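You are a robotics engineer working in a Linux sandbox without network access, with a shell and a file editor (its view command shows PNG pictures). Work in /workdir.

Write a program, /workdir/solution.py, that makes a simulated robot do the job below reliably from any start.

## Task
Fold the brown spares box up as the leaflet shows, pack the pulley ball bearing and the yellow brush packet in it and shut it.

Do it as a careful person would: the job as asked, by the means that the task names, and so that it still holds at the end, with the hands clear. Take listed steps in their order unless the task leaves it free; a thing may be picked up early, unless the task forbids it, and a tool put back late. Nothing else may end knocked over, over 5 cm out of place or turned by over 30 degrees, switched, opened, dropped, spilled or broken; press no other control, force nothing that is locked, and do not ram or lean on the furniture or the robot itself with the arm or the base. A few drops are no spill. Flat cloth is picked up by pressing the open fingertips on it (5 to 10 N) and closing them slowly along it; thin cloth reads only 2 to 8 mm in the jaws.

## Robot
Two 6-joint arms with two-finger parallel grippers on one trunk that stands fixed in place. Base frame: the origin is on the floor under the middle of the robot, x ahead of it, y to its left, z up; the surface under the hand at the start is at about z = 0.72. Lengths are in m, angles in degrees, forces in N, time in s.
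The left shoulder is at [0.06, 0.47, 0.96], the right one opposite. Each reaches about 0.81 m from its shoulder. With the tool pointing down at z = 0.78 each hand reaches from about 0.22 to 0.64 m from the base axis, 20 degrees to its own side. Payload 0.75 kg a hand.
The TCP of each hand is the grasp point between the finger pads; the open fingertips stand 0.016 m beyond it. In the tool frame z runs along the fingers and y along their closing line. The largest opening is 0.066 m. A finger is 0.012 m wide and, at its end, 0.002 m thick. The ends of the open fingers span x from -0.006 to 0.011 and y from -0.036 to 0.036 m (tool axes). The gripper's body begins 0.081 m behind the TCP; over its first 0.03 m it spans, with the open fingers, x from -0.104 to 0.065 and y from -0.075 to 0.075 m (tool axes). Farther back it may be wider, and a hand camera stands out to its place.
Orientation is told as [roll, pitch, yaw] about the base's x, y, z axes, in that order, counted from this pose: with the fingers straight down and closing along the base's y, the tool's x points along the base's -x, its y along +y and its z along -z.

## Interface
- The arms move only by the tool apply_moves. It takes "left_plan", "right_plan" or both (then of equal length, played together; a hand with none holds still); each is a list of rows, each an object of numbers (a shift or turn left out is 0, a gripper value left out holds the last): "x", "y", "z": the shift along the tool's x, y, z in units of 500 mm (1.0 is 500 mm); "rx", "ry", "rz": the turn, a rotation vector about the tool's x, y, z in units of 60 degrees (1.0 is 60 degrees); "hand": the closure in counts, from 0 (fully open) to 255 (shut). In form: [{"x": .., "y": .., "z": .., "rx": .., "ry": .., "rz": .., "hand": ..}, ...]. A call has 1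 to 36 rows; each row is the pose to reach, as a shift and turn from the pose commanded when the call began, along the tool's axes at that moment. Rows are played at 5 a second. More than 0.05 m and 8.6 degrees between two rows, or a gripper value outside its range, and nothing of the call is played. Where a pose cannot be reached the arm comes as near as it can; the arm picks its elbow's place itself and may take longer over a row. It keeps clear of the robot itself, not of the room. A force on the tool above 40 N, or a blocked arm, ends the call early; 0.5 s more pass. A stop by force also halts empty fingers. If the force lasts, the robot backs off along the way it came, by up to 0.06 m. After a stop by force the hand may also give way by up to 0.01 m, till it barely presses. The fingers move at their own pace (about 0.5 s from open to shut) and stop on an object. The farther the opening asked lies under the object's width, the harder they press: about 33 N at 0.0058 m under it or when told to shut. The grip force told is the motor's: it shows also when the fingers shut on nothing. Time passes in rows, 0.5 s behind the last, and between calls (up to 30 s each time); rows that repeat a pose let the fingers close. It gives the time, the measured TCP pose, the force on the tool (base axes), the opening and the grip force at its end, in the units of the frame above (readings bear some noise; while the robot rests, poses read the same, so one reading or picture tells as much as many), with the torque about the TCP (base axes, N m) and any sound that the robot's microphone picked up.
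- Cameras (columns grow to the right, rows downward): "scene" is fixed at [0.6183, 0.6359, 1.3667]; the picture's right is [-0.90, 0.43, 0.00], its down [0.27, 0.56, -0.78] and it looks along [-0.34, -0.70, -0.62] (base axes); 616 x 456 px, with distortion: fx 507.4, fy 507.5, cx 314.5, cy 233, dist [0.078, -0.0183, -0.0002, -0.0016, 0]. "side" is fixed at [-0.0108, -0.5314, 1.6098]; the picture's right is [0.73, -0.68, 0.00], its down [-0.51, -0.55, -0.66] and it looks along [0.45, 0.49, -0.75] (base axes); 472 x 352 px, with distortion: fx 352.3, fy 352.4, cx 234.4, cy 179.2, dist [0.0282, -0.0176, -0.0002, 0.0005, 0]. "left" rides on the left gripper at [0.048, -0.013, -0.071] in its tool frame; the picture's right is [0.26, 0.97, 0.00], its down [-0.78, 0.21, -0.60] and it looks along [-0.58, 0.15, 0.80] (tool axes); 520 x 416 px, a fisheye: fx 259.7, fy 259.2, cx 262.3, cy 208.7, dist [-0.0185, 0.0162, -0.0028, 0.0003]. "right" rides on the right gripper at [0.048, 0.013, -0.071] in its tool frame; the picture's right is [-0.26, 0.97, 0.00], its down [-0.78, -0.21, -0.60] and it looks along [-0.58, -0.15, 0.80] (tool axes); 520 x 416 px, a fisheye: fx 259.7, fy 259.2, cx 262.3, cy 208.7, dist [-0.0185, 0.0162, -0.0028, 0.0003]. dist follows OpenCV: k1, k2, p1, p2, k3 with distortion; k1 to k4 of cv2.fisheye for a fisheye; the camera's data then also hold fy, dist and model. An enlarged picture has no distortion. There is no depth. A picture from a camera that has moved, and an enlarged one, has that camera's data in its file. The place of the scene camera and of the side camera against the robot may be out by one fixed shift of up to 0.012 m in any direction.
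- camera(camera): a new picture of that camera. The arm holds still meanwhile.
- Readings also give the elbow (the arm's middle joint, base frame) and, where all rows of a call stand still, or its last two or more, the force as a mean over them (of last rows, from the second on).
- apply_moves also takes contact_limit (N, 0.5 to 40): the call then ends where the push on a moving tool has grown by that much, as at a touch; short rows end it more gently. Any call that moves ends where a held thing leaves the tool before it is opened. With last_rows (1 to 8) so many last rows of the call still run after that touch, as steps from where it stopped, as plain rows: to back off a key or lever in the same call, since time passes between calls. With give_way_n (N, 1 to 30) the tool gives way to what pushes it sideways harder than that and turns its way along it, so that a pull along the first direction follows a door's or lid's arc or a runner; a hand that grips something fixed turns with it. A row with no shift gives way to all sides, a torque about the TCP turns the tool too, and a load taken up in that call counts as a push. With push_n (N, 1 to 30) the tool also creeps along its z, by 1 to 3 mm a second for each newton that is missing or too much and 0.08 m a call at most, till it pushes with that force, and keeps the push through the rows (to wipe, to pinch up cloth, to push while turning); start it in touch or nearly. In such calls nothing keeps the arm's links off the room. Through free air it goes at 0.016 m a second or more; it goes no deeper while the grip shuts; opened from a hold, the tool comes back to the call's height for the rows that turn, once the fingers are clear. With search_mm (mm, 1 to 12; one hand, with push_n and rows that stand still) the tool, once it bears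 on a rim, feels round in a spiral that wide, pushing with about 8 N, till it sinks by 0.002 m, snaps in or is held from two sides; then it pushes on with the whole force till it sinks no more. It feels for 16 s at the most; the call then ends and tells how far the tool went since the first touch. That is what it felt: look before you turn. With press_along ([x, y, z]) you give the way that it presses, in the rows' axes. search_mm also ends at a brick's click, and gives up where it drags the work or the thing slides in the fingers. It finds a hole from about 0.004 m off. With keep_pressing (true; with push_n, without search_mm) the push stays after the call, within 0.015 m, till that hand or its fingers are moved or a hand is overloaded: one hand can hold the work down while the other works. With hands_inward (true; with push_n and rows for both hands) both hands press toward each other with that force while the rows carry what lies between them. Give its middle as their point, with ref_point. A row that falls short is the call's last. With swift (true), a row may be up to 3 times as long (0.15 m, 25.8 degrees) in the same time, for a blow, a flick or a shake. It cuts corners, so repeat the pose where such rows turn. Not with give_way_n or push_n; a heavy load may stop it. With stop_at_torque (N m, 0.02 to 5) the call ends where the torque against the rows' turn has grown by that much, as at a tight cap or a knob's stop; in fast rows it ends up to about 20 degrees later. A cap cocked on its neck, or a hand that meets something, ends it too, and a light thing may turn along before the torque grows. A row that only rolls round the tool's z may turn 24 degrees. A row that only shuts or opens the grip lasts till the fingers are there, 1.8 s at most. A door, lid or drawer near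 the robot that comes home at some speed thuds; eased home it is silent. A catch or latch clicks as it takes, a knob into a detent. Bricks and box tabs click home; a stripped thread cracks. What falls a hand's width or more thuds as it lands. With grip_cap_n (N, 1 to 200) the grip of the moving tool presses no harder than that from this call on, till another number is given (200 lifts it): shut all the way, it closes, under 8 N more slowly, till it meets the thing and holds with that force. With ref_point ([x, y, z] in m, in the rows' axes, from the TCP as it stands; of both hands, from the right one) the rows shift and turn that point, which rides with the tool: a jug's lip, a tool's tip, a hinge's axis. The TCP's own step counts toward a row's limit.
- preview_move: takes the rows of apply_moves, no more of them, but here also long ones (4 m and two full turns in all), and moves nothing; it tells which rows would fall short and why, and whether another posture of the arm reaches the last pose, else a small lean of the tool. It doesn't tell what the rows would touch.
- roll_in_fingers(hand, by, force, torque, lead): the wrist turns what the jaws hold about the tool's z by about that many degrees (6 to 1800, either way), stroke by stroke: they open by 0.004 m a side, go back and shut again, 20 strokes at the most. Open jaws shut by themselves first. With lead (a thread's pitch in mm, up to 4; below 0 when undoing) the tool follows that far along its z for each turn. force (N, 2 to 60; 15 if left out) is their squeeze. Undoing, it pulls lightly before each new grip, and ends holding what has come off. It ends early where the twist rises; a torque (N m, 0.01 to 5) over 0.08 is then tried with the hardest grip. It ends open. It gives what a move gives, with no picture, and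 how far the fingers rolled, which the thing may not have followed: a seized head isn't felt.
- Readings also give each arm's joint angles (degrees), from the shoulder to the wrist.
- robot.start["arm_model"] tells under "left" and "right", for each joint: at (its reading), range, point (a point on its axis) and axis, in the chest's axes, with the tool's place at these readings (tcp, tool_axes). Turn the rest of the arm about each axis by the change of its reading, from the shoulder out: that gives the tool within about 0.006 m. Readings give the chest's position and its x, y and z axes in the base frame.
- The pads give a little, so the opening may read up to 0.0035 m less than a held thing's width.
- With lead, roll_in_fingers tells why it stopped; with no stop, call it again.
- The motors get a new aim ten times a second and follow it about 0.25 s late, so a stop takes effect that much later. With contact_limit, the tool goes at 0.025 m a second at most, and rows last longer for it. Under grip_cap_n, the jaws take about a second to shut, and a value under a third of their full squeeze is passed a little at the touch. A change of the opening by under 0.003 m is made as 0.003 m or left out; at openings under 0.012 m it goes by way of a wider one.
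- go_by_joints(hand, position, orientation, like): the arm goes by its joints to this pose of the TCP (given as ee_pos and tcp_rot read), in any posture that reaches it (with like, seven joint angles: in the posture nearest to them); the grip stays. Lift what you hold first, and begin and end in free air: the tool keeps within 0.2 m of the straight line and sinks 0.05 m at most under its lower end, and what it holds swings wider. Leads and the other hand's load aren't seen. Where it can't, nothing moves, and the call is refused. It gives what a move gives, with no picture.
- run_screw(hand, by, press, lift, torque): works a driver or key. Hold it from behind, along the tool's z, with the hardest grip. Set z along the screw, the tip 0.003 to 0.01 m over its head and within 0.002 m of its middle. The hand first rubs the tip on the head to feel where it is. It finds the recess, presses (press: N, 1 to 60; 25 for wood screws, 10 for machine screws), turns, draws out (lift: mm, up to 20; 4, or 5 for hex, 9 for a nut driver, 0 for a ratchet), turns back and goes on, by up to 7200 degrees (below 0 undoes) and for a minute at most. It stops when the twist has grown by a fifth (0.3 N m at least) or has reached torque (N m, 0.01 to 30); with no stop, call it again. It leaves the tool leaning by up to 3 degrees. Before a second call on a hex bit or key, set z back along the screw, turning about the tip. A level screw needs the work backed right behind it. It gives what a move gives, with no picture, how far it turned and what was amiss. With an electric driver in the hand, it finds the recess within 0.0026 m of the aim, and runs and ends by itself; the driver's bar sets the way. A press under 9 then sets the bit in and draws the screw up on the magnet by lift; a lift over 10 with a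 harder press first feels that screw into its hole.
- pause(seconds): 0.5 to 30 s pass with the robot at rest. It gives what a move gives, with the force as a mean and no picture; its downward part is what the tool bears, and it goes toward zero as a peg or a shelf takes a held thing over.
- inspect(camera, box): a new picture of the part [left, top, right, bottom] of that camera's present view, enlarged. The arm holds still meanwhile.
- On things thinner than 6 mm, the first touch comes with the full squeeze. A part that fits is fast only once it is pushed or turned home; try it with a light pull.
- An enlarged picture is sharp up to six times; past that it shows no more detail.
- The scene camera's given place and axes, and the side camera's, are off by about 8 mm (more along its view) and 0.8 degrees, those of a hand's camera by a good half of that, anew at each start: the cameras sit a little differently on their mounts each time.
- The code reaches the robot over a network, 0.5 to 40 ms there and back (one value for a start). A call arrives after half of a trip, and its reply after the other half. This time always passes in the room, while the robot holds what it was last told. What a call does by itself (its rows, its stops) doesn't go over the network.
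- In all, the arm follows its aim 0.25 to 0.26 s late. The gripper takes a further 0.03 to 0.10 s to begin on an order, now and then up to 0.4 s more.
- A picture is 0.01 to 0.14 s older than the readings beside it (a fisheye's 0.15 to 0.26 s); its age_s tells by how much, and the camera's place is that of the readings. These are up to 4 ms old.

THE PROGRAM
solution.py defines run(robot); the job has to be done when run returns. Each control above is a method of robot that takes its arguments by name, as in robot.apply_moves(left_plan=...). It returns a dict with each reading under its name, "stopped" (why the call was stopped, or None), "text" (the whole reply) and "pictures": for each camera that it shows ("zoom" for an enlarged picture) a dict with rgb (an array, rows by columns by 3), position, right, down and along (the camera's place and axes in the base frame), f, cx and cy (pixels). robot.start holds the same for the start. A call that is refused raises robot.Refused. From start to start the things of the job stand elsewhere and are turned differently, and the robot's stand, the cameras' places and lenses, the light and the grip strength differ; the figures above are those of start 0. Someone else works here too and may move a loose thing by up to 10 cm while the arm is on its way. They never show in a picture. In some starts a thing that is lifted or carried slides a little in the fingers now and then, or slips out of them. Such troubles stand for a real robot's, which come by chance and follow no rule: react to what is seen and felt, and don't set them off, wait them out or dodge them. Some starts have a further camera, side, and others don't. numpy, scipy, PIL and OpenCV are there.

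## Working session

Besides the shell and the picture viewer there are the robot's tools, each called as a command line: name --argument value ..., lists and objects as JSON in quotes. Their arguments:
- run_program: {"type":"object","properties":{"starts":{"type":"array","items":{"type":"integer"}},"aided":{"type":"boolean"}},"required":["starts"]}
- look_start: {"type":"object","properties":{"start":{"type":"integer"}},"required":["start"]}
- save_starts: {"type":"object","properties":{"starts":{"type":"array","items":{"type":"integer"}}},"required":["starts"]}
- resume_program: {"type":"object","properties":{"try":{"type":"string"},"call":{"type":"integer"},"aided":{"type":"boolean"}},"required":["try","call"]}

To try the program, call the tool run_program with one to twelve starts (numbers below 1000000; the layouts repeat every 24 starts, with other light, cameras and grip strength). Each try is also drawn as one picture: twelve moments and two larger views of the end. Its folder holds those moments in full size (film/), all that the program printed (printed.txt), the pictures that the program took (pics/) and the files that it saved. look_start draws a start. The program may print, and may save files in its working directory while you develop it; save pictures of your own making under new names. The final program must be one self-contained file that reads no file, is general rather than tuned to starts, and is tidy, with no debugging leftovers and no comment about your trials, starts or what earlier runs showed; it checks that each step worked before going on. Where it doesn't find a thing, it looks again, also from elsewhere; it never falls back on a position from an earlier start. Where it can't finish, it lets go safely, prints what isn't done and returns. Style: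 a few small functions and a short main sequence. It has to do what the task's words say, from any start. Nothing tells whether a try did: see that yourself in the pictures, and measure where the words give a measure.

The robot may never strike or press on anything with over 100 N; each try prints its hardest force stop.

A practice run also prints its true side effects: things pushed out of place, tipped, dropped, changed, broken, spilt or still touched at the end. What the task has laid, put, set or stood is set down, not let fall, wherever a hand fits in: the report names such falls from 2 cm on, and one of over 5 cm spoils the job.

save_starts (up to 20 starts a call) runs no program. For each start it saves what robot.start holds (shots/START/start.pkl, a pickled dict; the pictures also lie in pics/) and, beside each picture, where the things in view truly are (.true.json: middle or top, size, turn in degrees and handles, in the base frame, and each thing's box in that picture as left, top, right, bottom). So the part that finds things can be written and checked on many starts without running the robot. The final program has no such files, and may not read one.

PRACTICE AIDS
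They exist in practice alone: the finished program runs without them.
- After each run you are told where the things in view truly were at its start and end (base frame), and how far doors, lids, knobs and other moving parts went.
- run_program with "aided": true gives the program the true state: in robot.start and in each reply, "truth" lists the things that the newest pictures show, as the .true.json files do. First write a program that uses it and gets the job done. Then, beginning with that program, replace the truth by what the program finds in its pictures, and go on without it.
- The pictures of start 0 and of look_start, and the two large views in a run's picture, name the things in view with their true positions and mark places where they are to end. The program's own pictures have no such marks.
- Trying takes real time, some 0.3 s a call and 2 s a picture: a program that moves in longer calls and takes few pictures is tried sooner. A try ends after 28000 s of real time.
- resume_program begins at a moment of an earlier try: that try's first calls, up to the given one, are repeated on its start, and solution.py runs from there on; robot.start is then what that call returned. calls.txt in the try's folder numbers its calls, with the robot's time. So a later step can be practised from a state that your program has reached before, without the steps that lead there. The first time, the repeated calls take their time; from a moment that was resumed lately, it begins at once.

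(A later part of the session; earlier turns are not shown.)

run_program --starts '[133,143,144,145,146,147,148,149,150,151,152,153]'

```text
start 133: the program ran to its end; ended at 1171 s after 587 calls; force stops 0; side effects: none; picture: runs/087_start133/film.png
truly, at the start (base frame, m): brown spares box middle [0.357, 0.023, 0.721], turned -123.0 degrees; pulley ball bearing middle [0.479, 0.203, 0.731], turned 75.0 degrees; brown spares box inside top [0.358, 0.023, 0.723], turned -123.0 degrees; yellow brush packet middle [0.299, -0.19, 0.731], turned -38.0 degrees; brown spares box left front ear middle [0.343, 0.153, 0.721], turned to -0.0 degrees (shut 90.0, open 0.0); brown spares box right back ear middle [0.369, -0.105, 0.721], turned to 0.0 degrees (shut 90.0, open 0.0); brown spares box front wall middle [0.289, 0.068, 0.721], turned to -0.0 degrees (shut 90.0, open 0.0); brown spares box wall top middle [0.27, 0.08, 0.721], turned to -0.0 degrees (shut 90.0, open 0.0); brown spares box right side middle [0.301, -0.061, 0.721], turned to 0.0 degrees (shut 90.0, open 0.0); brown spares box left side middle [0.412, 0.108, 0.721], turned to 0.0 degrees (shut 90.0, open 0.0); brown spares box inner wall middle [0.251, 0.093, 0.721], turned to 0.0 degrees (shut 90.0, open 0.0); brown spares box right lid wing middle [0.441, -0.14, 0.721], turned to 0.0 degrees (shut 90.0, open 0.0); brown spares box back wall middle [0.425, -0.021, 0.721], turned to -0.0 degrees (shut 90.0, open 0.0); brown spares box right front ear middle [0.233, -0.016, 0.721], turned to -0.0 degrees (shut 90.0, open 0.0); brown spares box lid middle [0.488, -0.063, 0.721], turned to -0.0 degrees (shut 90.0, open 0.0); brown spares box left back ear middle [0.479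, 0.064, 0.721], turned to 0.0 degrees (shut 90.0, open 0.0)
truly, at the end (base frame, m): brown spares box middle [0.319, -0.016, 0.721], turned -14.0 degrees; pulley ball bearing middle [0.285, 0.008, 0.734], turned 163.0 degrees; brown spares box inside top [0.32, -0.015, 0.723], turned -14.0 degrees; yellow brush packet middle [0.346, -0.025, 0.734], turned 51.0 degrees; brown spares box right front ear middle [0.36, -0.087, 0.741], turned to 89.5 degrees (shut 90.0, open 0.0); brown spares box wall top middle [0.305, -0.073, 0.761], turned to 81.2 degrees (shut 90.0, open 0.0); brown spares box front wall middle [0.304, -0.076, 0.741], turned to 89.3 degrees (shut 90.0, open 0.0); brown spares box inner wall middle [0.306, -0.069, 0.742], turned to 97.6 degrees (shut 90.0, open 0.0); brown spares box lid flap middle [0.307, -0.065, 0.745], turned to 85.8 degrees (shut 90.0, open 0.0); brown spares box left back ear middle [0.276, 0.055, 0.741], turned to 89.5 degrees (shut 90.0, open 0.0); brown spares box back wall middle [0.334, 0.045, 0.741], turned to 86.8 degrees (shut 90.0, open 0.0); brown spares box left front ear middle [0.249, -0.059, 0.741], turned to 89.5 degrees (shut 90.0, open 0.0); brown spares box right side middle [0.398, -0.036, 0.741], turned to 90.2 degrees (shut 90.0, open 0.0); brown spares box right lid wing middle [0.395, -0.03, 0.746], turned to 91.3 degrees (shut 90.0, open 0.0); brown spares box lid middle [0.321, -0.009, 0.76], turned to 93.5 degrees (shut 90.0, open 0.0); leaflet middle [0.742, -0.373, 0.853], turned -95.0 degrees
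truly, parts that move: brown spares box left front ear turns from 90 (shut) to 0 (open) degrees: -0 at the start, -27.5 to 149.9 on the way, 89.5 at the end; brown spares box right back ear turns from 90 (shut) to 0 (open) degrees: 0 at the start, -27.7 to 150.7 on the way, 89.3 at the end; brown spares box front wall turns from 90 (shut) to 0 (open) degrees: -0 at the start, -0.3 to 90.9 on the way, 89.3 at the end; brown spares box wall top turns from 90 (shut) to 0 (open) degrees: -0 at the start, -0 to 97.3 on the way, 81.2 at the end; brown spares box right side turns from 90 (shut) to 0 (open) degrees: 0 at the start, 0 to 145.8 on the way, 90.2 at the end; brown spares box left side turns from 90 (shut) to 0 (open) degrees: 0 at the start, 0 to 145.8 on the way, 89 at the end; brown spares box inner wall turns from 90 (shut) to 0 (open) degrees: 0 at the start, -0.1 to 117.7 on the way, 97.6 at the end; brown spares box right lid wing turns from 90 (shut) to 0 (open) degrees: 0 at the start, 0 to 155.1 on the way, 91.3 at the end
The box is folded, packed and shut.

start 143: the program ran to its end; ended at 1227 s after 606 calls; force stops 0; side effects: none; picture: runs/087_start143/film.png
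truly, at the start (base frame, m): brown spares box middle [0.326, -0.035, 0.721], turned -117.0 degrees; pulley ball bearing middle [0.35, 0.219, 0.731], turned 92.0 degrees; brown spares box inside top [0.328, -0.036, 0.723], turned -117.0 degrees; yellow brush packet middle [0.39, -0.26, 0.731], turned 111.0 degrees; brown spares box left front ear middle [0.298, 0.092, 0.721], turned to -0.0 degrees (shut 90.0, open 0.0); brown spares box right back ear middle [0.353, -0.162, 0.721], turned to 0.0 degrees (shut 90.0, open 0.0); brown spares box left side middle [0.372, 0.055, 0.721], turned to 0.0 degrees (shut 90.0, open 0.0); brown spares box right lid wing middle [0.428, -0.189, 0.721], turned to 0.0 degrees (shut 90.0, open 0.0); brown spares box right side middle [0.281, -0.126, 0.721], turned to 0.0 degrees (shut 90.0, open 0.0); brown spares box front wall middle [0.254, 0.001, 0.721], turned to -0.0 degrees (shut 90.0, open 0.0); brown spares box wall top middle [0.233, 0.012, 0.721], turned to -0.0 degrees (shut 90.0, open 0.0); brown spares box inner wall middle [0.213, 0.022, 0.721], turned to 0.0 degrees (shut 90.0, open 0.0); brown spares box back wall middle [0.399, -0.072, 0.721], turned to -0.0 degrees (shut 90.0, open 0.0); brown spares box lid middle [0.467, -0.106, 0.721], turned to -0.0 degrees (shut 90.0, open 0.0); brown spares box left back ear middle [0.444, 0.018, 0.721], turned to 0.0 degrees (shut 90.0, open 0.0); brown spares box lid flap middle [0.531, -0.139, 0.721], turned to 0.0 degrees (shut 90.0, open 0.0)
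truly, at the end (base frame, m): brown spares box middle [0.312, -0.005, 0.721], turned -13.0 degrees; pulley ball bearing middle [0.289, 0.02, 0.734], turned -179.0 degrees; brown spares box inside top [0.313, -0.003, 0.723], turned -13.0 degrees; yellow brush packet middle [0.346, -0.016, 0.734], turned 101.0 degrees; brown spares box right front ear middle [0.355, -0.075, 0.741], turned to 89.5 degrees (shut 90.0, open 0.0); brown spares box wall top middle [0.299, -0.062, 0.761], turned to 82.5 degrees (shut 90.0, open 0.0); brown spares box front wall middle [0.298, -0.065, 0.741], turned to 89.3 degrees (shut 90.0, open 0.0); brown spares box inner wall middle [0.3, -0.058, 0.742], turned to 96.4 degrees (shut 90.0, open 0.0); brown spares box back wall middle [0.327, 0.056, 0.741], turned to 86.8 degrees (shut 90.0, open 0.0); brown spares box lid flap middle [0.301, -0.054, 0.744], turned to 85.4 degrees (shut 90.0, open 0.0); brown spares box left back ear middle [0.268, 0.065, 0.741], turned to 89.4 degrees (shut 90.0, open 0.0); brown spares box right back ear middle [0.383, 0.039, 0.741], turned to 89.2 degrees (shut 90.0, open 0.0); leaflet middle [0.694, -0.425, 0.853], turned -70.0 degrees; brown spares box left front ear middle [0.243, -0.049, 0.741], turned to 89.5 degrees (shut 90.0, open 0.0); brown spares box right side middle [0.392, -0.023, 0.741], turned to 89.5 degrees (shut 90.0, open 0.0); brown spares box right lid wing middle [0.387, -0.017, 0.746], turned to 95.1 degrees (shut 90.0, open 0.0)
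truly, parts that move: brown spares box left front ear turns from 90 (shut) to 0 (open) degrees: -0 at the start, -34.2 to 149.6 on the way, 89.5 at the end; brown spares box right back ear turns from 90 (shut) to 0 (open) degrees: 0 at the start, -27.9 to 150.8 on the way, 89.2 at the end; brown spares box left side turns from 90 (shut) to 0 (open) degrees: 0 at the start, -0.1 to 147.8 on the way, 89.1 at the end; brown spares box right lid wing turns from 90 (shut) to 0 (open) degrees: 0 at the start, 0 to 161.2 on the way, 95.1 at the end; brown spares box right side turns from 90 (shut) to 0 (open) degrees: 0 at the start, -0.1 to 146.2 on the way, 89.5 at the end; brown spares box front wall turns from 90 (shut) to 0 (open) degrees: -0 at the start, -0.2 to 90.7 on the way, 89.3 at the end; brown spares box wall top turns from 90 (shut) to 0 (open) degrees: -0 at the start, -0 to 100.6 on the way, 82.5 at the end; brown spares box inner wall turns from 90 (shut) to 0 (open) degrees: 0 at the start, 0 to 107.2 on the way, 96.4 at the end
The box is folded, packed and shut.

start 144: the program ran to its end; ended at 1233 s after 618 calls; force stops 0; side effects: none; picture: runs/087_start144/film.png
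truly, at the start (base frame, m): brown spares box middle [0.343, 0.021, 0.721], turned -81.0 degrees; pulley ball bearing middle [0.32, 0.235, 0.731], turned -49.0 degrees; brown spares box inside top [0.344, 0.021, 0.723], turned -81.0 degrees; yellow brush packet middle [0.394, -0.184, 0.731], turned -34.0 degrees; brown spares box left back ear middle [0.406, 0.133, 0.721], turned to 0.0 degrees (shut 90.0, open 0.0); brown spares box right side middle [0.359, -0.079, 0.721], turned to 0.0 degrees (shut 90.0, open 0.0); brown spares box left side middle [0.326, 0.12, 0.721], turned to 0.0 degrees (shut 90.0, open 0.0); brown spares box right back ear middle [0.439, -0.066, 0.721], turned to 0.0 degrees (shut 90.0, open 0.0); brown spares box left lid wing middle [0.485, 0.137, 0.721], turned to 0.0 degrees (shut 90.0, open 0.0); brown spares box right front ear middle [0.278, -0.092, 0.721], turned to -0.0 degrees (shut 90.0, open 0.0); brown spares box back wall middle [0.423, 0.034, 0.721], turned to -0.0 degrees (shut 90.0, open 0.0); brown spares box left front ear middle [0.245, 0.107, 0.721], turned to -0.0 degrees (shut 90.0, open 0.0); brown spares box right lid wing middle [0.515, -0.043, 0.721], turned to 0.0 degrees (shut 90.0, open 0.0); brown spares box lid middle [0.498, 0.046, 0.721], turned to -0.0 degrees (shut 90.0, open 0.0); brown spares box front wall middle [0.262, 0.007, 0.721], turned to -0.0 degrees (shut 90.0, open 0.0); brown spares box wall top middle [0.24, 0.003, 0.721], turned to -0.0 degrees (shut 90.0, open 0.0)
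truly, at the end (base frame, m): brown spares box middle [0.317, -0.008, 0.721], turned -11.0 degrees; pulley ball bearing middle [0.291, 0.016, 0.734], turned 41.0 degrees; brown spares box inside top [0.317, -0.007, 0.723], turned -11.0 degrees; yellow brush packet middle [0.346, -0.018, 0.734], turned 55.0 degrees; brown spares box wall top middle [0.305, -0.066, 0.761], turned to 82.8 degrees (shut 90.0, open 0.0); brown spares box right front ear middle [0.361, -0.077, 0.741], turned to 89.5 degrees (shut 90.0, open 0.0); brown spares box front wall middle [0.305, -0.069, 0.741], turned to 89.3 degrees (shut 90.0, open 0.0); brown spares box inner wall middle [0.306, -0.062, 0.742], turned to 96.0 degrees (shut 90.0, open 0.0); brown spares box lid flap middle [0.307, -0.058, 0.742], turned to 84.8 degrees (shut 90.0, open 0.0); brown spares box back wall middle [0.329, 0.053, 0.741], turned to 86.9 degrees (shut 90.0, open 0.0); brown spares box left back ear middle [0.27, 0.06, 0.741], turned to 89.5 degrees (shut 90.0, open 0.0); brown spares box left front ear middle [0.249, -0.055, 0.741], turned to 89.5 degrees (shut 90.0, open 0.0); brown spares box right back ear middle [0.386, 0.037, 0.741], turned to 89.3 degrees (shut 90.0, open 0.0); brown spares box right side middle [0.397, -0.024, 0.741], turned to 90.5 degrees (shut 90.0, open 0.0); brown spares box right lid wing middle [0.392, -0.018, 0.745], turned to 94.0 degrees (shut 90.0, open 0.0); brown spares box lid middle [0.318, -0.002, 0.759], turned to 94.5 degrees (shut 90.0, open 0.0)
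truly, parts that move: brown spares box left back ear turns from 90 (shut) to 0 (open) degrees: 0 at the start, -31.1 to 149.9 on the way, 89.5 at the end; brown spares box right side turns from 90 (shut) to 0 (open) degrees: 0 at the start, -0.1 to 146.9 on the way, 90.5 at the end; brown spares box left side turns from 90 (shut) to 0 (open) degrees: 0 at the start, -0.1 to 147.2 on the way, 89.3 at the end; brown spares box right back ear turns from 90 (shut) to 0 (open) degrees: 0 at the start, -29.7 to 151.3 on the way, 89.3 at the end; brown spares box left lid wing turns from 90 (shut) to 0 (open) degrees: 0 at the start, 0 to 162.2 on the way, 95.4 at the end; brown spares box right front ear turns from 90 (shut) to 0 (open) degrees: -0 at the start, -29.8 to 150.1 on the way, 89.5 at the end; brown spares box back wall turns from 90 (shut) to 0 (open) degrees: -0 at the start, -0.3 to 90.8 on the way, 86.9 at the end; brown spares box left front ear turns from 90 (shut) to 0 (open) degrees: -0 at the start, -31.2 to 149.9 on the way, 89.5 at the end
The box is folded, packed and shut.

start 145: the program ran to its end; ended at 1240 s after 621 calls; force stops 0; side effects: none; picture: runs/087_start145/film.png
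truly, at the start (base frame, m): brown spares box middle [0.364, -0.024, 0.721], turned -83.0 degrees; pulley ball bearing middle [0.324, 0.164, 0.731], turned -160.0 degrees; brown spares box inside top [0.365, -0.024, 0.723], turned -83.0 degrees; yellow brush packet middle [0.423, -0.178, 0.731], turned 115.0 degrees; brown spares box left side middle [0.351, 0.076, 0.721], turned to 0.0 degrees (shut 90.0, open 0.0); brown spares box left front ear middle [0.269, 0.066, 0.721], turned to -0.0 degrees (shut 90.0, open 0.0); brown spares box left back ear middle [0.431, 0.086, 0.721], turned to 0.0 degrees (shut 90.0, open 0.0); brown spares box right front ear middle [0.295, -0.134, 0.721], turned to -0.0 degrees (shut 90.0, open 0.0); brown spares box right side middle [0.376, -0.124, 0.721], turned to 0.0 degrees (shut 90.0, open 0.0); brown spares box front wall middle [0.283, -0.034, 0.721], turned to -0.0 degrees (shut 90.0, open 0.0); brown spares box wall top middle [0.26, -0.037, 0.721], turned to -0.0 degrees (shut 90.0, open 0.0); brown spares box back wall middle [0.444, -0.014, 0.721], turned to -0.0 degrees (shut 90.0, open 0.0); brown spares box inner wall middle [0.238, -0.04, 0.721], turned to 0.0 degrees (shut 90.0, open 0.0); brown spares box right back ear middle [0.456, -0.114, 0.721], turned to 0.0 degrees (shut 90.0, open 0.0); brown spares box left lid wing middle [0.51, 0.087, 0.721], turned to 0.0 degrees (shut 90.0, open 0.0); brown spares box lid middle [0.52, -0.004, 0.721], turned to -0.0 degrees (shut 90.0, open 0.0)
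truly, at the end (base frame, m): brown spares box middle [0.305, -0.015, 0.721], turned -15.0 degrees; pulley ball bearing middle [0.28, 0.011, 0.734], turned -72.0 degrees; brown spares box inside top [0.305, -0.013, 0.723], turned -15.0 degrees; yellow brush packet middle [0.332, -0.023, 0.734], turned -158.0 degrees; brown spares box right front ear middle [0.345, -0.086, 0.741], turned to 89.5 degrees (shut 90.0, open 0.0); brown spares box wall top middle [0.29, -0.072, 0.761], turned to 84.4 degrees (shut 90.0, open 0.0); brown spares box front wall middle [0.289, -0.075, 0.741], turned to 89.2 degrees (shut 90.0, open 0.0); brown spares box inner wall middle [0.291, -0.068, 0.742], turned to 94.5 degrees (shut 90.0, open 0.0); brown spares box lid flap middle [0.292, -0.064, 0.744], turned to 85.6 degrees (shut 90.0, open 0.0); brown spares box back wall middle [0.321, 0.046, 0.741], turned to 86.8 degrees (shut 90.0, open 0.0); brown spares box left back ear middle [0.262, 0.057, 0.741], turned to 89.4 degrees (shut 90.0, open 0.0); brown spares box right side middle [0.383, -0.036, 0.741], turned to 90.0 degrees (shut 90.0, open 0.0); brown spares box left front ear middle [0.234, -0.057, 0.741], turned to 89.5 degrees (shut 90.0, open 0.0); leaflet middle [0.699, -0.273, 0.853], turned -94.0 degrees; brown spares box right lid wing middle [0.379, -0.03, 0.746], turned to 93.7 degrees (shut 90.0, open 0.0); brown spares box right back ear middle [0.377, 0.027, 0.741], turned to 89.3 degrees (shut 90.0, open 0.0)
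truly, parts that move: brown spares box left side turns from 90 (shut) to 0 (open) degrees: 0 at the start, 0 to 147.1 on the way, 89.1 at the end; brown spares box left front ear turns from 90 (shut) to 0 (open) degrees: -0 at the start, -30.7 to 149.4 on the way, 89.5 at the end; brown spares box left back ear turns from 90 (shut) to 0 (open) degrees: 0 at the start, -30.6 to 150.9 on the way, 89.4 at the end; brown spares box right front ear turns from 90 (shut) to 0 (open) degrees: -0 at the start, -26.5 to 150.1 on the way, 89.5 at the end; brown spares box right side turns from 90 (shut) to 0 (open) degrees: 0 at the start, -0.1 to 145.4 on the way, 90 at the end; brown spares box front wall turns from 90 (shut) to 0 (open) degrees: -0 at the start, -0.2 to 90.9 on the way, 89.2 at the end; brown spares box wall top turns from 90 (shut) to 0 (open) degrees: -0 at the start, -0 to 107.9 on the way, 84.4 at the end; brown spares box back wall turns from 90 (shut) to 0 (open) degrees: -0 at the start, -0.2 to 90.7 on the way, 86.8 at the end
The box is folded, packed and shut.

start 146: the program ran to its end; ended at 1126 s after 549 calls; force stops 0; side effects: none; picture: runs/087_start146/film.png
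truly, at the start (base frame, m): brown spares box middle [0.382, 0.116, 0.721], turned -118.0 degrees; pulley ball bearing middle [0.453, 0.304, 0.731], turned 26.0 degrees; brown spares box inside top [0.384, 0.116, 0.723], turned -118.0 degrees; yellow brush packet middle [0.482, -0.14, 0.731], turned 180.0 degrees; brown spares box right back ear middle [0.406, -0.01, 0.721], turned to 0.0 degrees (shut 90.0, open 0.0); brown spares box right side middle [0.335, 0.027, 0.721], turned to 0.0 degrees (shut 90.0, open 0.0); brown spares box right lid wing middle [0.481, -0.039, 0.721], turned to 0.0 degrees (shut 90.0, open 0.0); brown spares box right front ear middle [0.262, 0.066, 0.721], turned to -0.0 degrees (shut 90.0, open 0.0); brown spares box back wall middle [0.454, 0.078, 0.721], turned to -0.0 degrees (shut 90.0, open 0.0); brown spares box left front ear middle [0.357, 0.244, 0.721], turned to -0.0 degrees (shut 90.0, open 0.0); brown spares box lid middle [0.521, 0.043, 0.721], turned to -0.0 degrees (shut 90.0, open 0.0); brown spares box left side middle [0.43, 0.206, 0.721], turned to 0.0 degrees (shut 90.0, open 0.0); brown spares box front wall middle [0.31, 0.154, 0.721], turned to -0.0 degrees (shut 90.0, open 0.0); brown spares box wall top middle [0.29, 0.165, 0.721], turned to -0.0 degrees (shut 90.0, open 0.0); brown spares box left back ear middle [0.501, 0.168, 0.721], turned to 0.0 degrees (shut 90.0, open 0.0); brown spares box lid flap middle [0.584, 0.009, 0.721], turned to 0.0 degrees (shut 90.0, open 0.0)
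truly, at the end (base frame, m): brown spares box middle [0.308, -0.009, 0.721], turned -14.0 degrees; pulley ball bearing middle [0.276, 0.025, 0.734], turned 115.0 degrees; brown spares box inside top [0.309, -0.008, 0.723], turned -14.0 degrees; yellow brush packet middle [0.334, -0.015, 0.734], turned -43.0 degrees; brown spares box right front ear middle [0.35, -0.08, 0.741], turned to 89.5 degrees (shut 90.0, open 0.0); brown spares box wall top middle [0.294, -0.066, 0.761], turned to 84.1 degrees (shut 90.0, open 0.0); brown spares box front wall middle [0.293, -0.069, 0.741], turned to 89.2 degrees (shut 90.0, open 0.0); brown spares box inner wall middle [0.295, -0.062, 0.742], turned to 94.8 degrees (shut 90.0, open 0.0); brown spares box lid flap middle [0.296, -0.058, 0.742], turned to 84.6 degrees (shut 90.0, open 0.0); brown spares box back wall middle [0.324, 0.051, 0.741], turned to 86.9 degrees (shut 90.0, open 0.0); brown spares box left back ear middle [0.265, 0.062, 0.741], turned to 89.6 degrees (shut 90.0, open 0.0); brown spares box right back ear middle [0.38, 0.033, 0.741], turned to 89.3 degrees (shut 90.0, open 0.0); brown spares box left front ear middle [0.238, -0.052, 0.741], turned to 89.5 degrees (shut 90.0, open 0.0); brown spares box right side middle [0.387, -0.029, 0.741], turned to 89.8 degrees (shut 90.0, open 0.0); leaflet middle [0.707, -0.31, 0.853], turned -92.0 degrees; brown spares box right lid wing middle [0.383, -0.023, 0.744], turned to 94.2 degrees (shut 90.0, open 0.0)
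truly, parts that move: brown spares box right back ear turns from 90 (shut) to 0 (open) degrees: 0 at the start, -35.7 to 151 on the way, 89.3 at the end; brown spares box right side turns from 90 (shut) to 0 (open) degrees: 0 at the start, 0 to 148.2 on the way, 89.8 at the end; brown spares box right lid wing turns from 90 (shut) to 0 (open) degrees: 0 at the start, 0 to 159.7 on the way, 94.2 at the end; brown spares box right front ear turns from 90 (shut) to 0 (open) degrees: -0 at the start, -35.8 to 150.1 on the way, 89.5 at the end; brown spares box back wall turns from 90 (shut) to 0 (open) degrees: -0 at the start, -0.2 to 90.8 on the way, 86.9 at the end; brown spares box left front ear turns from 90 (shut) to 0 (open) degrees: -0 at the start, -28.7 to 150.3 on the way, 89.5 at the end; brown spares box lid turns from 90 (shut) to 0 (open) degrees: -0 at the start, -0.1 to 94.8 on the way, 94.8 at the end; brown spares box left side turns from 90 (shut) to 0 (open) degrees: 0 at the start, -0.1 to 146.6 on the way, 89.4 at the end
The box is folded, packed and shut.

start 147: the program ran to its end; ended at 1179 s after 588 calls; force stops 0; side effects: none; picture: runs/087_start147/film.png
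truly, at the start (base frame, m): brown spares box middle [0.324, -0.033, 0.721], turned -92.0 degrees; pulley ball bearing middle [0.393, 0.183, 0.731], turned 169.0 degrees; brown spares box inside top [0.325, -0.033, 0.723], turned -92.0 degrees; yellow brush packet middle [0.416, -0.233, 0.731], turned -55.0 degrees; brown spares box right back ear middle [0.401, -0.136, 0.721], turned to 0.0 degrees (shut 90.0, open 0.0); brown spares box right side middle [0.32, -0.134, 0.721], turned to 0.0 degrees (shut 90.0, open 0.0); brown spares box right lid wing middle [0.48, -0.129, 0.721], turned to 0.0 degrees (shut 90.0, open 0.0); brown spares box right front ear middle [0.238, -0.131, 0.721], turned to -0.0 degrees (shut 90.0, open 0.0); brown spares box back wall middle [0.405, -0.035, 0.721], turned to -0.0 degrees (shut 90.0, open 0.0); brown spares box lid middle [0.481, -0.038, 0.721], turned to -0.0 degrees (shut 90.0, open 0.0); brown spares box front wall middle [0.242, -0.03, 0.721], turned to -0.0 degrees (shut 90.0, open 0.0); brown spares box left side middle [0.327, 0.068, 0.721], turned to 0.0 degrees (shut 90.0, open 0.0); brown spares box left back ear middle [0.407, 0.065, 0.721], turned to 0.0 degrees (shut 90.0, open 0.0); brown spares box wall top middle [0.219, -0.03, 0.721], turned to -0.0 degrees (shut 90.0, open 0.0); brown spares box left front ear middle [0.244, 0.071, 0.721], turned to -0.0 degrees (shut 90.0, open 0.0); brown spares box inner wall middle [0.197, -0.029, 0.721], turned to -0.0 degrees (shut 90.0, open 0.0)
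truly, at the end (base frame, m): brown spares box middle [0.311, -0.005, 0.721], turned -15.0 degrees; pulley ball bearing middle [0.288, 0.019, 0.734], turned -102.0 degrees; brown spares box inside top [0.312, -0.003, 0.723], turned -15.0 degrees; yellow brush packet middle [0.344, -0.019, 0.734], turned 44.0 degrees; leaflet middle [0.635, -0.406, 0.853], turned -93.0 degrees; brown spares box right front ear middle [0.352, -0.076, 0.741], turned to 89.5 degrees (shut 90.0, open 0.0); brown spares box wall top middle [0.296, -0.061, 0.761], turned to 84.7 degrees (shut 90.0, open 0.0); brown spares box front wall middle [0.296, -0.065, 0.741], turned to 89.2 degrees (shut 90.0, open 0.0); brown spares box inner wall middle [0.297, -0.058, 0.742], turned to 94.2 degrees (shut 90.0, open 0.0); brown spares box lid flap middle [0.299, -0.053, 0.743], turned to 85.1 degrees (shut 90.0, open 0.0); brown spares box back wall middle [0.327, 0.056, 0.741], turned to 86.9 degrees (shut 90.0, open 0.0); brown spares box left back ear middle [0.269, 0.067, 0.741], turned to 89.4 degrees (shut 90.0, open 0.0); brown spares box right back ear middle [0.384, 0.037, 0.741], turned to 89.3 degrees (shut 90.0, open 0.0); brown spares box left front ear middle [0.241, -0.047, 0.741], turned to 89.5 degrees (shut 90.0, open 0.0); brown spares box right side middle [0.39, -0.025, 0.741], turned to 89.7 degrees (shut 90.0, open 0.0); brown spares box right lid wing middle [0.386, -0.019, 0.745], turned to 92.5 degrees (shut 90.0, open 0.0)
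truly, parts that move: brown spares box right back ear turns from 90 (shut) to 0 (open) degrees: 0 at the start, -36.5 to 151.7 on the way, 89.3 at the end; brown spares box right side turns from 90 (shut) to 0 (open) degrees: 0 at the start, -0.1 to 148.4 on the way, 89.7 at the end; brown spares box right lid wing turns from 90 (shut) to 0 (open) degrees: 0 at the start, 0 to 156.9 on the way, 92.5 at the end; brown spares box right front ear turns from 90 (shut) to 0 (open) degrees: -0 at the start, -36.6 to 150.1 on the way, 89.5 at the end; brown spares box back wall turns from 90 (shut) to 0 (open) degrees: -0 at the start, -0.2 to 90.8 on the way, 86.9 at the end; brown spares box lid turns from 90 (shut) to 0 (open) degrees: -0 at the start, -0.1 to 94.3 on the way, 94.3 at the end; brown spares box front wall turns from 90 (shut) to 0 (open) degrees: -0 at the start, -0.3 to 90.8 on the way, 89.2 at the end; brown spares box left side turns from 90 (shut) to 0 (open) degrees: 0 at the start, -0.1 to 146.9 on the way, 89.2 at the end
Trouble: the packet is not in the hand
The box is folded, packed and shut.

start 148: the program ran to its end; ended at 1211 s after 606 calls; force stops 0; side effects: none; picture: runs/087_start148/film.png
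truly, at the start (base frame, m): brown spares box middle [0.358, 0.149, 0.721], turned -62.0 degrees; pulley ball bearing middle [0.574, 0.334, 0.731], turned 160.0 degrees; brown spares box inside top [0.36, 0.15, 0.723], turned -62.0 degrees; yellow brush packet middle [0.333, -0.031, 0.731], turned 5.0 degrees; brown spares box right front ear middle [0.332, 0.022, 0.721], turned to -0.0 degrees (shut 90.0, open 0.0); brown spares box right side middle [0.405, 0.06, 0.721], turned to 0.0 degrees (shut 90.0, open 0.0); brown spares box front wall middle [0.286, 0.112, 0.721], turned to -0.0 degrees (shut 90.0, open 0.0); brown spares box wall top middle [0.266, 0.101, 0.721], turned to -0.0 degrees (shut 90.0, open 0.0); brown spares box inner wall middle [0.246, 0.091, 0.721], turned to -0.0 degrees (shut 90.0, open 0.0); brown spares box left lid wing middle [0.457, 0.304, 0.721], turned to 0.0 degrees (shut 90.0, open 0.0); brown spares box left back ear middle [0.383, 0.276, 0.721], turned to 0.0 degrees (shut 90.0, open 0.0); brown spares box right back ear middle [0.476, 0.098, 0.721], turned to 0.0 degrees (shut 90.0, open 0.0); brown spares box left side middle [0.311, 0.239, 0.721], turned to 0.0 degrees (shut 90.0, open 0.0); brown spares box back wall middle [0.43, 0.187, 0.721], turned to -0.0 degrees (shut 90.0, open 0.0); brown spares box lid middle [0.497, 0.223, 0.721], turned to -0.0 degrees (shut 90.0, open 0.0); brown spares box left front ear middle [0.238, 0.201, 0.721], turned to -0.0 degrees (shut 90.0, open 0.0)
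truly, at the end (base frame, m): brown spares box middle [0.318, -0.014, 0.721], turned -13.0 degrees; pulley ball bearing middle [0.281, 0.009, 0.734], turned -111.0 degrees; brown spares box inside top [0.318, -0.012, 0.723], turned -13.0 degrees; yellow brush packet middle [0.345, -0.021, 0.734], turned 41.0 degrees; brown spares box wall top middle [0.305, -0.071, 0.761], turned to 84.0 degrees (shut 90.0, open 0.0); brown spares box right front ear middle [0.361, -0.083, 0.741], turned to 89.5 degrees (shut 90.0, open 0.0); brown spares box front wall middle [0.304, -0.074, 0.741], turned to 89.2 degrees (shut 90.0, open 0.0); brown spares box inner wall middle [0.306, -0.067, 0.742], turned to 94.9 degrees (shut 90.0, open 0.0); brown spares box lid flap middle [0.307, -0.063, 0.745], turned to 85.9 degrees (shut 90.0, open 0.0); brown spares box back wall middle [0.332, 0.048, 0.741], turned to 86.8 degrees (shut 90.0, open 0.0); brown spares box left back ear middle [0.273, 0.056, 0.741], turned to 89.2 degrees (shut 90.0, open 0.0); brown spares box left front ear middle [0.249, -0.058, 0.741], turned to 89.5 degrees (shut 90.0, open 0.0); brown spares box right back ear middle [0.388, 0.03, 0.741], turned to 89.3 degrees (shut 90.0, open 0.0); brown spares box right side middle [0.397, -0.031, 0.741], turned to 90.0 degrees (shut 90.0, open 0.0); brown spares box right lid wing middle [0.393, -0.026, 0.746], turned to 94.1 degrees (shut 90.0, open 0.0); brown spares box lid middle [0.319, -0.007, 0.76], turned to 93.4 degrees (shut 90.0, open 0.0)
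truly, parts that move: brown spares box right front ear turns from 90 (shut) to 0 (open) degrees: -0 at the start, -34 to 150.4 on the way, 89.5 at the end; brown spares box right side turns from 90 (shut) to 0 (open) degrees: 0 at the start, 0 to 147.8 on the way, 90 at the end; brown spares box front wall turns from 90 (shut) to 0 (open) degrees: -0 at the start, -0.4 to 90.8 on the way, 89.2 at the end; brown spares box wall top turns from 90 (shut) to 0 (open) degrees: -0 at the start, -0 to 103.5 on the way, 84 at the end; brown spares box inner wall turns from 90 (shut) to 0 (open) degrees: -0 at the start, -0 to 111 on the way, 94.9 at the end; brown spares box left lid wing turns from 90 (shut) to 0 (open) degrees: 0 at the start, 0 to 161.1 on the way, 95.2 at the end; brown spares box left back ear turns from 90 (shut) to 0 (open) degrees: 0 at the start, -29.3 to 150.1 on the way, 89.2 at the end; brown spares box right back ear turns from 90 (shut) to 0 (open) degrees: 0 at the start, -33.9 to 150.6 on the way, 89.3 at the end
The box is folded, packed and shut.

start 149: the program ran to its end; ended at 1214 s after 588 calls; force stops 0; side effects: none; picture: runs/087_start149/film.png
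truly, at the start (base frame, m): brown spares box middle [0.298, -0.029, 0.721], turned -64.0 degrees; pulley ball bearing middle [0.338, 0.191, 0.731], turned -116.0 degrees; brown spares box inside top [0.299, -0.028, 0.723], turned -64.0 degrees; yellow brush packet middle [0.306, -0.195, 0.731], turned 153.0 degrees; brown spares box left back ear middle [0.327, 0.097, 0.721], turned to 0.0 degrees (shut 90.0, open 0.0); brown spares box right side middle [0.342, -0.12, 0.721], turned to 0.0 degrees (shut 90.0, open 0.0); brown spares box left lid wing middle [0.402, 0.122, 0.721], turned to 0.0 degrees (shut 90.0, open 0.0); brown spares box right back ear middle [0.414, -0.085, 0.721], turned to 0.0 degrees (shut 90.0, open 0.0); brown spares box left side middle [0.254, 0.062, 0.721], turned to 0.0 degrees (shut 90.0, open 0.0); brown spares box back wall middle [0.371, 0.006, 0.721], turned to -0.0 degrees (shut 90.0, open 0.0); brown spares box right front ear middle [0.267, -0.156, 0.721], turned to -0.0 degrees (shut 90.0, open 0.0); brown spares box lid middle [0.44, 0.039, 0.721], turned to -0.0 degrees (shut 90.0, open 0.0); brown spares box right lid wing middle [0.481, -0.042, 0.721], turned to 0.0 degrees (shut 90.0, open 0.0); brown spares box left front ear middle [0.18, 0.026, 0.721], turned to -0.0 degrees (shut 90.0, open 0.0); brown spares box lid flap middle [0.504, 0.07, 0.721], turned to 0.0 degrees (shut 90.0, open 0.0); brown spares box front wall middle [0.225, -0.064, 0.721], turned to -0.0 degrees (shut 90.0, open 0.0)
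truly, at the end (base frame, m): brown spares box middle [0.304, -0.003, 0.721], turned -13.0 degrees; pulley ball bearing middle [0.283, 0.021, 0.734], turned -28.0 degrees; brown spares box inside top [0.304, -0.002, 0.723], turned -13.0 degrees; yellow brush packet middle [0.336, -0.012, 0.734], turned -121.0 degrees; leaflet middle [0.637, -0.403, 0.853], turned -79.0 degrees; brown spares box right front ear middle [0.346, -0.073, 0.741], turned to 89.5 degrees (shut 90.0, open 0.0); brown spares box wall top middle [0.291, -0.06, 0.761], turned to 81.8 degrees (shut 90.0, open 0.0); brown spares box front wall middle [0.29, -0.063, 0.741], turned to 89.3 degrees (shut 90.0, open 0.0); brown spares box inner wall middle [0.292, -0.057, 0.742], turned to 97.1 degrees (shut 90.0, open 0.0); brown spares box lid flap middle [0.293, -0.052, 0.745], turned to 85.9 degrees (shut 90.0, open 0.0); brown spares box back wall middle [0.318, 0.058, 0.741], turned to 86.7 degrees (shut 90.0, open 0.0); brown spares box left back ear middle [0.259, 0.067, 0.741], turned to 89.3 degrees (shut 90.0, open 0.0); brown spares box right back ear middle [0.374, 0.041, 0.741], turned to 89.3 degrees (shut 90.0, open 0.0); brown spares box left front ear middle [0.235, -0.047, 0.741], turned to 89.5 degrees (shut 90.0, open 0.0); brown spares box right side middle [0.383, -0.021, 0.741], turned to 90.6 degrees (shut 90.0, open 0.0); brown spares box right lid wing middle [0.379, -0.016, 0.746], turned to 92.1 degrees (shut 90.0, open 0.0)
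truly, parts that move: brown spares box left back ear turns from 90 (shut) to 0 (open) degrees: 0 at the start, -34.4 to 150.6 on the way, 89.3 at the end; brown spares box right side turns from 90 (shut) to 0 (open) degrees: 0 at the start, -0.1 to 146.5 on the way, 90.6 at the end; brown spares box left lid wing turns from 90 (shut) to 0 (open) degrees: 0 at the start, 0 to 162.8 on the way, 95.5 at the end; brown spares box right back ear turns from 90 (shut) to 0 (open) degrees: 0 at the start, -28.3 to 150.1 on the way, 89.3 at the end; brown spares box left side turns from 90 (shut) to 0 (open) degrees: 0 at the start, -0.1 to 147.9 on the way, 88.4 at the end; brown spares box back wall turns from 90 (shut) to 0 (open) degrees: -0 at the start, -0.2 to 90.8 on the way, 86.7 at the end; brown spares box right front ear turns from 90 (shut) to 0 (open) degrees: -0 at the start, -28.3 to 150.1 on the way, 89.5 at the end; brown spares box lid turns from 90 (shut) to 0 (open) degrees: -0 at the start, -0.2 to 93.4 on the way, 93.4 at the end
The box is folded, packed and shut.

start 150: the program ran to its end; ended at 1236 s after 624 calls; force stops 0; side effects: none; picture: runs/087_start150/film.png
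truly, at the start (base frame, m): brown spares box middle [0.332, -0.019, 0.721], turned -81.0 degrees; pulley ball bearing middle [0.489, 0.179, 0.731], turned 162.0 degrees; brown spares box inside top [0.334, -0.018, 0.723], turned -81.0 degrees; yellow brush packet middle [0.452, -0.191, 0.731], turned -163.0 degrees; brown spares box right side middle [0.348, -0.118, 0.721], turned to 0.0 degrees (shut 90.0, open 0.0); brown spares box left side middle [0.316, 0.081, 0.721], turned to 0.0 degrees (shut 90.0, open 0.0); brown spares box left back ear middle [0.395, 0.094, 0.721], turned to 0.0 degrees (shut 90.0, open 0.0); brown spares box right front ear middle [0.267, -0.131, 0.721], turned to -0.0 degrees (shut 90.0, open 0.0); brown spares box right back ear middle [0.428, -0.105, 0.721], turned to 0.0 degrees (shut 90.0, open 0.0); brown spares box left front ear middle [0.234, 0.068, 0.721], turned to -0.0 degrees (shut 90.0, open 0.0); brown spares box left lid wing middle [0.475, 0.097, 0.721], turned to 0.0 degrees (shut 90.0, open 0.0); brown spares box right lid wing middle [0.505, -0.083, 0.721], turned to 0.0 degrees (shut 90.0, open 0.0); brown spares box back wall middle [0.412, -0.005, 0.721], turned to -0.0 degrees (shut 90.0, open 0.0); brown spares box front wall middle [0.252, -0.032, 0.721], turned to -0.0 degrees (shut 90.0, open 0.0); brown spares box wall top middle [0.229, -0.035, 0.721], turned to -0.0 degrees (shut 90.0, open 0.0); brown spares box inner wall middle [0.207, -0.039, 0.721], turned to 0.0 degrees (shut 90.0, open 0.0)
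truly, at the end (base frame, m): brown spares box middle [0.309, -0.011, 0.721], turned -14.0 degrees; pulley ball bearing middle [0.277, 0.015, 0.734], turned -110.0 degrees; brown spares box inside top [0.31, -0.009, 0.723], turned -14.0 degrees; yellow brush packet middle [0.339, -0.018, 0.734], turned 27.0 degrees; brown spares box right front ear middle [0.351, -0.081, 0.741], turned to 89.5 degrees (shut 90.0, open 0.0); brown spares box wall top middle [0.296, -0.068, 0.761], turned to 84.6 degrees (shut 90.0, open 0.0); brown spares box front wall middle [0.295, -0.071, 0.741], turned to 89.2 degrees (shut 90.0, open 0.0); brown spares box back wall middle [0.324, 0.05, 0.741], turned to 86.8 degrees (shut 90.0, open 0.0); brown spares box inner wall middle [0.297, -0.064, 0.742], turned to 94.3 degrees (shut 90.0, open 0.0); brown spares box lid flap middle [0.298, -0.059, 0.745], turned to 85.7 degrees (shut 90.0, open 0.0); brown spares box left back ear middle [0.265, 0.06, 0.741], turned to 89.2 degrees (shut 90.0, open 0.0); brown spares box right back ear middle [0.381, 0.032, 0.741], turned to 89.3 degrees (shut 90.0, open 0.0); brown spares box left front ear middle [0.24, -0.054, 0.741], turned to 89.5 degrees (shut 90.0, open 0.0); brown spares box right side middle [0.389, -0.03, 0.741], turned to 90.0 degrees (shut 90.0, open 0.0); brown spares box right lid wing middle [0.384, -0.024, 0.746], turned to 95.9 degrees (shut 90.0, open 0.0); leaflet middle [0.716, -0.341, 0.853], turned -86.0 degrees
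truly, parts that move: brown spares box right side turns from 90 (shut) to 0 (open) degrees: 0 at the start, -0.1 to 148 on the way, 90 at the end; brown spares box left side turns from 90 (shut) to 0 (open) degrees: 0 at the start, 0 to 145.5 on the way, 89.1 at the end; brown spares box left back ear turns from 90 (shut) to 0 (open) degrees: 0 at the start, -26.8 to 149.5 on the way, 89.2 at the end; brown spares box right front ear turns from 90 (shut) to 0 (open) degrees: -0 at the start, -34.9 to 150.8 on the way, 89.5 at the end; brown spares box right back ear turns from 90 (shut) to 0 (open) degrees: 0 at the start, -34.8 to 151.5 on the way, 89.3 at the end; brown spares box left front ear turns from 90 (shut) to 0 (open) degrees: -0 at the start, -26.8 to 150.2 on the way, 89.5 at the end; brown spares box left lid wing turns from 90 (shut) to 0 (open) degrees: 0 at the start, 0 to 161.7 on the way, 95.3 at the end; brown spares box right lid wing turns from 90 (shut) to 0 (open) degrees: 0 at the start, 0 to 162.1 on the way, 95.9 at the end
The box is folded, packed and shut.

start 151: the program ran to its end; ended at 1204 s after 606 calls; force stops 0; side effects: none; picture: runs/087_start151/film.png
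truly, at the start (base frame, m): brown spares box middle [0.327, -0.017, 0.721], turned -129.0 degrees; pulley ball bearing middle [0.399, 0.208, 0.731], turned 121.0 degrees; brown spares box inside top [0.328, -0.018, 0.723], turned -129.0 degrees; yellow brush packet middle [0.277, -0.275, 0.731], turned 130.0 degrees; brown spares box right lid wing middle [0.394, -0.189, 0.721], turned to 0.0 degrees (shut 90.0, open 0.0); brown spares box right back ear middle [0.327, -0.146, 0.721], turned to 0.0 degrees (shut 90.0, open 0.0); brown spares box lid middle [0.45, -0.116, 0.721], turned to 0.0 degrees (shut 90.0, open 0.0); brown spares box back wall middle [0.39, -0.068, 0.721], turned to -0.0 degrees (shut 90.0, open 0.0); brown spares box left front ear middle [0.326, 0.113, 0.722], turned to 0.0 degrees (shut 90.0, open 0.0); brown spares box lid flap middle [0.505, -0.161, 0.721], turned to -0.0 degrees (shut 90.0, open 0.0); brown spares box left side middle [0.391, 0.061, 0.721], turned to 0.0 degrees (shut 90.0, open 0.0); brown spares box right side middle [0.264, -0.096, 0.721], turned to 0.0 degrees (shut 90.0, open 0.0); brown spares box front wall middle [0.264, 0.034, 0.722], turned to -0.0 degrees (shut 90.0, open 0.0); brown spares box wall top middle [0.246, 0.048, 0.722], turned to 0.0 degrees (shut 90.0, open 0.0); brown spares box inner wall middle [0.228, 0.062, 0.722], turned to 0.0 degrees (shut 90.0, open 0.0); brown spares box left back ear middle [0.453, 0.011, 0.721], turned to 0.0 degrees (shut 90.0, open 0.0)
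truly, at the end (base frame, m): brown spares box middle [0.307, -0.014, 0.721], turned -13.0 degrees; pulley ball bearing middle [0.283, 0.014, 0.734], turned -146.0 degrees; brown spares box inside top [0.308, -0.012, 0.723], turned -13.0 degrees; yellow brush packet middle [0.335, -0.02, 0.734], turned -143.0 degrees; leaflet middle [0.59, -0.403, 0.853], turned -73.0 degrees; brown spares box right front ear middle [0.35, -0.084, 0.741], turned to 89.5 degrees (shut 90.0, open 0.0); brown spares box wall top middle [0.294, -0.071, 0.761], turned to 85.7 degrees (shut 90.0, open 0.0); brown spares box front wall middle [0.293, -0.074, 0.741], turned to 89.2 degrees (shut 90.0, open 0.0); brown spares box inner wall middle [0.295, -0.067, 0.742], turned to 93.2 degrees (shut 90.0, open 0.0); brown spares box lid flap middle [0.296, -0.063, 0.744], turned to 85.3 degrees (shut 90.0, open 0.0); brown spares box back wall middle [0.321, 0.047, 0.741], turned to 86.8 degrees (shut 90.0, open 0.0); brown spares box left back ear middle [0.262, 0.056, 0.741], turned to 89.4 degrees (shut 90.0, open 0.0); brown spares box left front ear middle [0.238, -0.058, 0.741], turned to 89.5 degrees (shut 90.0, open 0.0); brown spares box right side middle [0.387, -0.032, 0.741], turned to 89.7 degrees (shut 90.0, open 0.0); brown spares box right lid wing middle [0.383, -0.027, 0.745], turned to 93.2 degrees (shut 90.0, open 0.0); brown spares box right back ear middle [0.378, 0.03, 0.741], turned to 89.3 degrees (shut 90.0, open 0.0)
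truly, parts that move: brown spares box right lid wing turns from 90 (shut) to 0 (open) degrees: 0 at the start, 0 to 158.4 on the way, 93.2 at the end; brown spares box right back ear turns from 90 (shut) to 0 (open) degrees: 0 at the start, -22.4 to 151.1 on the way, 89.3 at the end; brown spares box lid turns from 90 (shut) to 0 (open) degrees: 0 at the start, -0.2 to 94 on the way, 94 at the end; brown spares box back wall turns from 90 (shut) to 0 (open) degrees: -0 at the start, -0.2 to 90.7 on the way, 86.8 at the end; brown spares box left front ear turns from 90 (shut) to 0 (open) degrees: 0 at the start, -28 to 149.7 on the way, 89.5 at the end; brown spares box lid flap turns from 90 (shut) to 0 (open) degrees: -0 at the start, -0 to 116.6 on the way, 85.3 at the end; brown spares box left side turns from 90 (shut) to 0 (open) degrees: 0 at the start, 0 to 145.9 on the way, 89.2 at the end; brown spares box right side turns from 90 (shut) to 0 (open) degrees: 0 at the start, 0 to 143.9 on the way, 89.7 at the end
The box is folded, packed and shut.

start 152: the program ran to its end; ended at 1167 s after 573 calls; force stops 0; side effects: none; picture: runs/087_start152/film.png
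truly, at the start (base frame, m): brown spares box middle [0.334, -0.076, 0.721], turned -83.0 degrees; pulley ball bearing middle [0.406, 0.209, 0.731], turned -98.0 degrees; brown spares box inside top [0.336, -0.076, 0.723], turned -83.0 degrees; yellow brush packet middle [0.423, -0.239, 0.731], turned -47.0 degrees; brown spares box left side middle [0.322, 0.024, 0.721], turned to 0.0 degrees (shut 90.0, open 0.0); brown spares box left back ear middle [0.402, 0.033, 0.721], turned to 0.0 degrees (shut 90.0, open 0.0); leaflet middle [0.641, -0.42, 0.853], turned -94.0 degrees; brown spares box left front ear middle [0.24, 0.014, 0.721], turned to -0.0 degrees (shut 90.0, open 0.0); brown spares box right back ear middle [0.426, -0.167, 0.721], turned to 0.0 degrees (shut 90.0, open 0.0); brown spares box left lid wing middle [0.482, 0.033, 0.721], turned to 0.0 degrees (shut 90.0, open 0.0); brown spares box back wall middle [0.415, -0.067, 0.721], turned to -0.0 degrees (shut 90.0, open 0.0); brown spares box right lid wing middle [0.503, -0.148, 0.721], turned to 0.0 degrees (shut 90.0, open 0.0); brown spares box right side middle [0.346, -0.177, 0.721], turned to 0.0 degrees (shut 90.0, open 0.0); brown spares box front wall middle [0.253, -0.086, 0.721], turned to -0.0 degrees (shut 90.0, open 0.0); brown spares box wall top middle [0.23, -0.088, 0.721], turned to -0.0 degrees (shut 90.0, open 0.0); brown spares box lid middle [0.49, -0.058, 0.721], turned to -0.0 degrees (shut 90.0, open 0.0)
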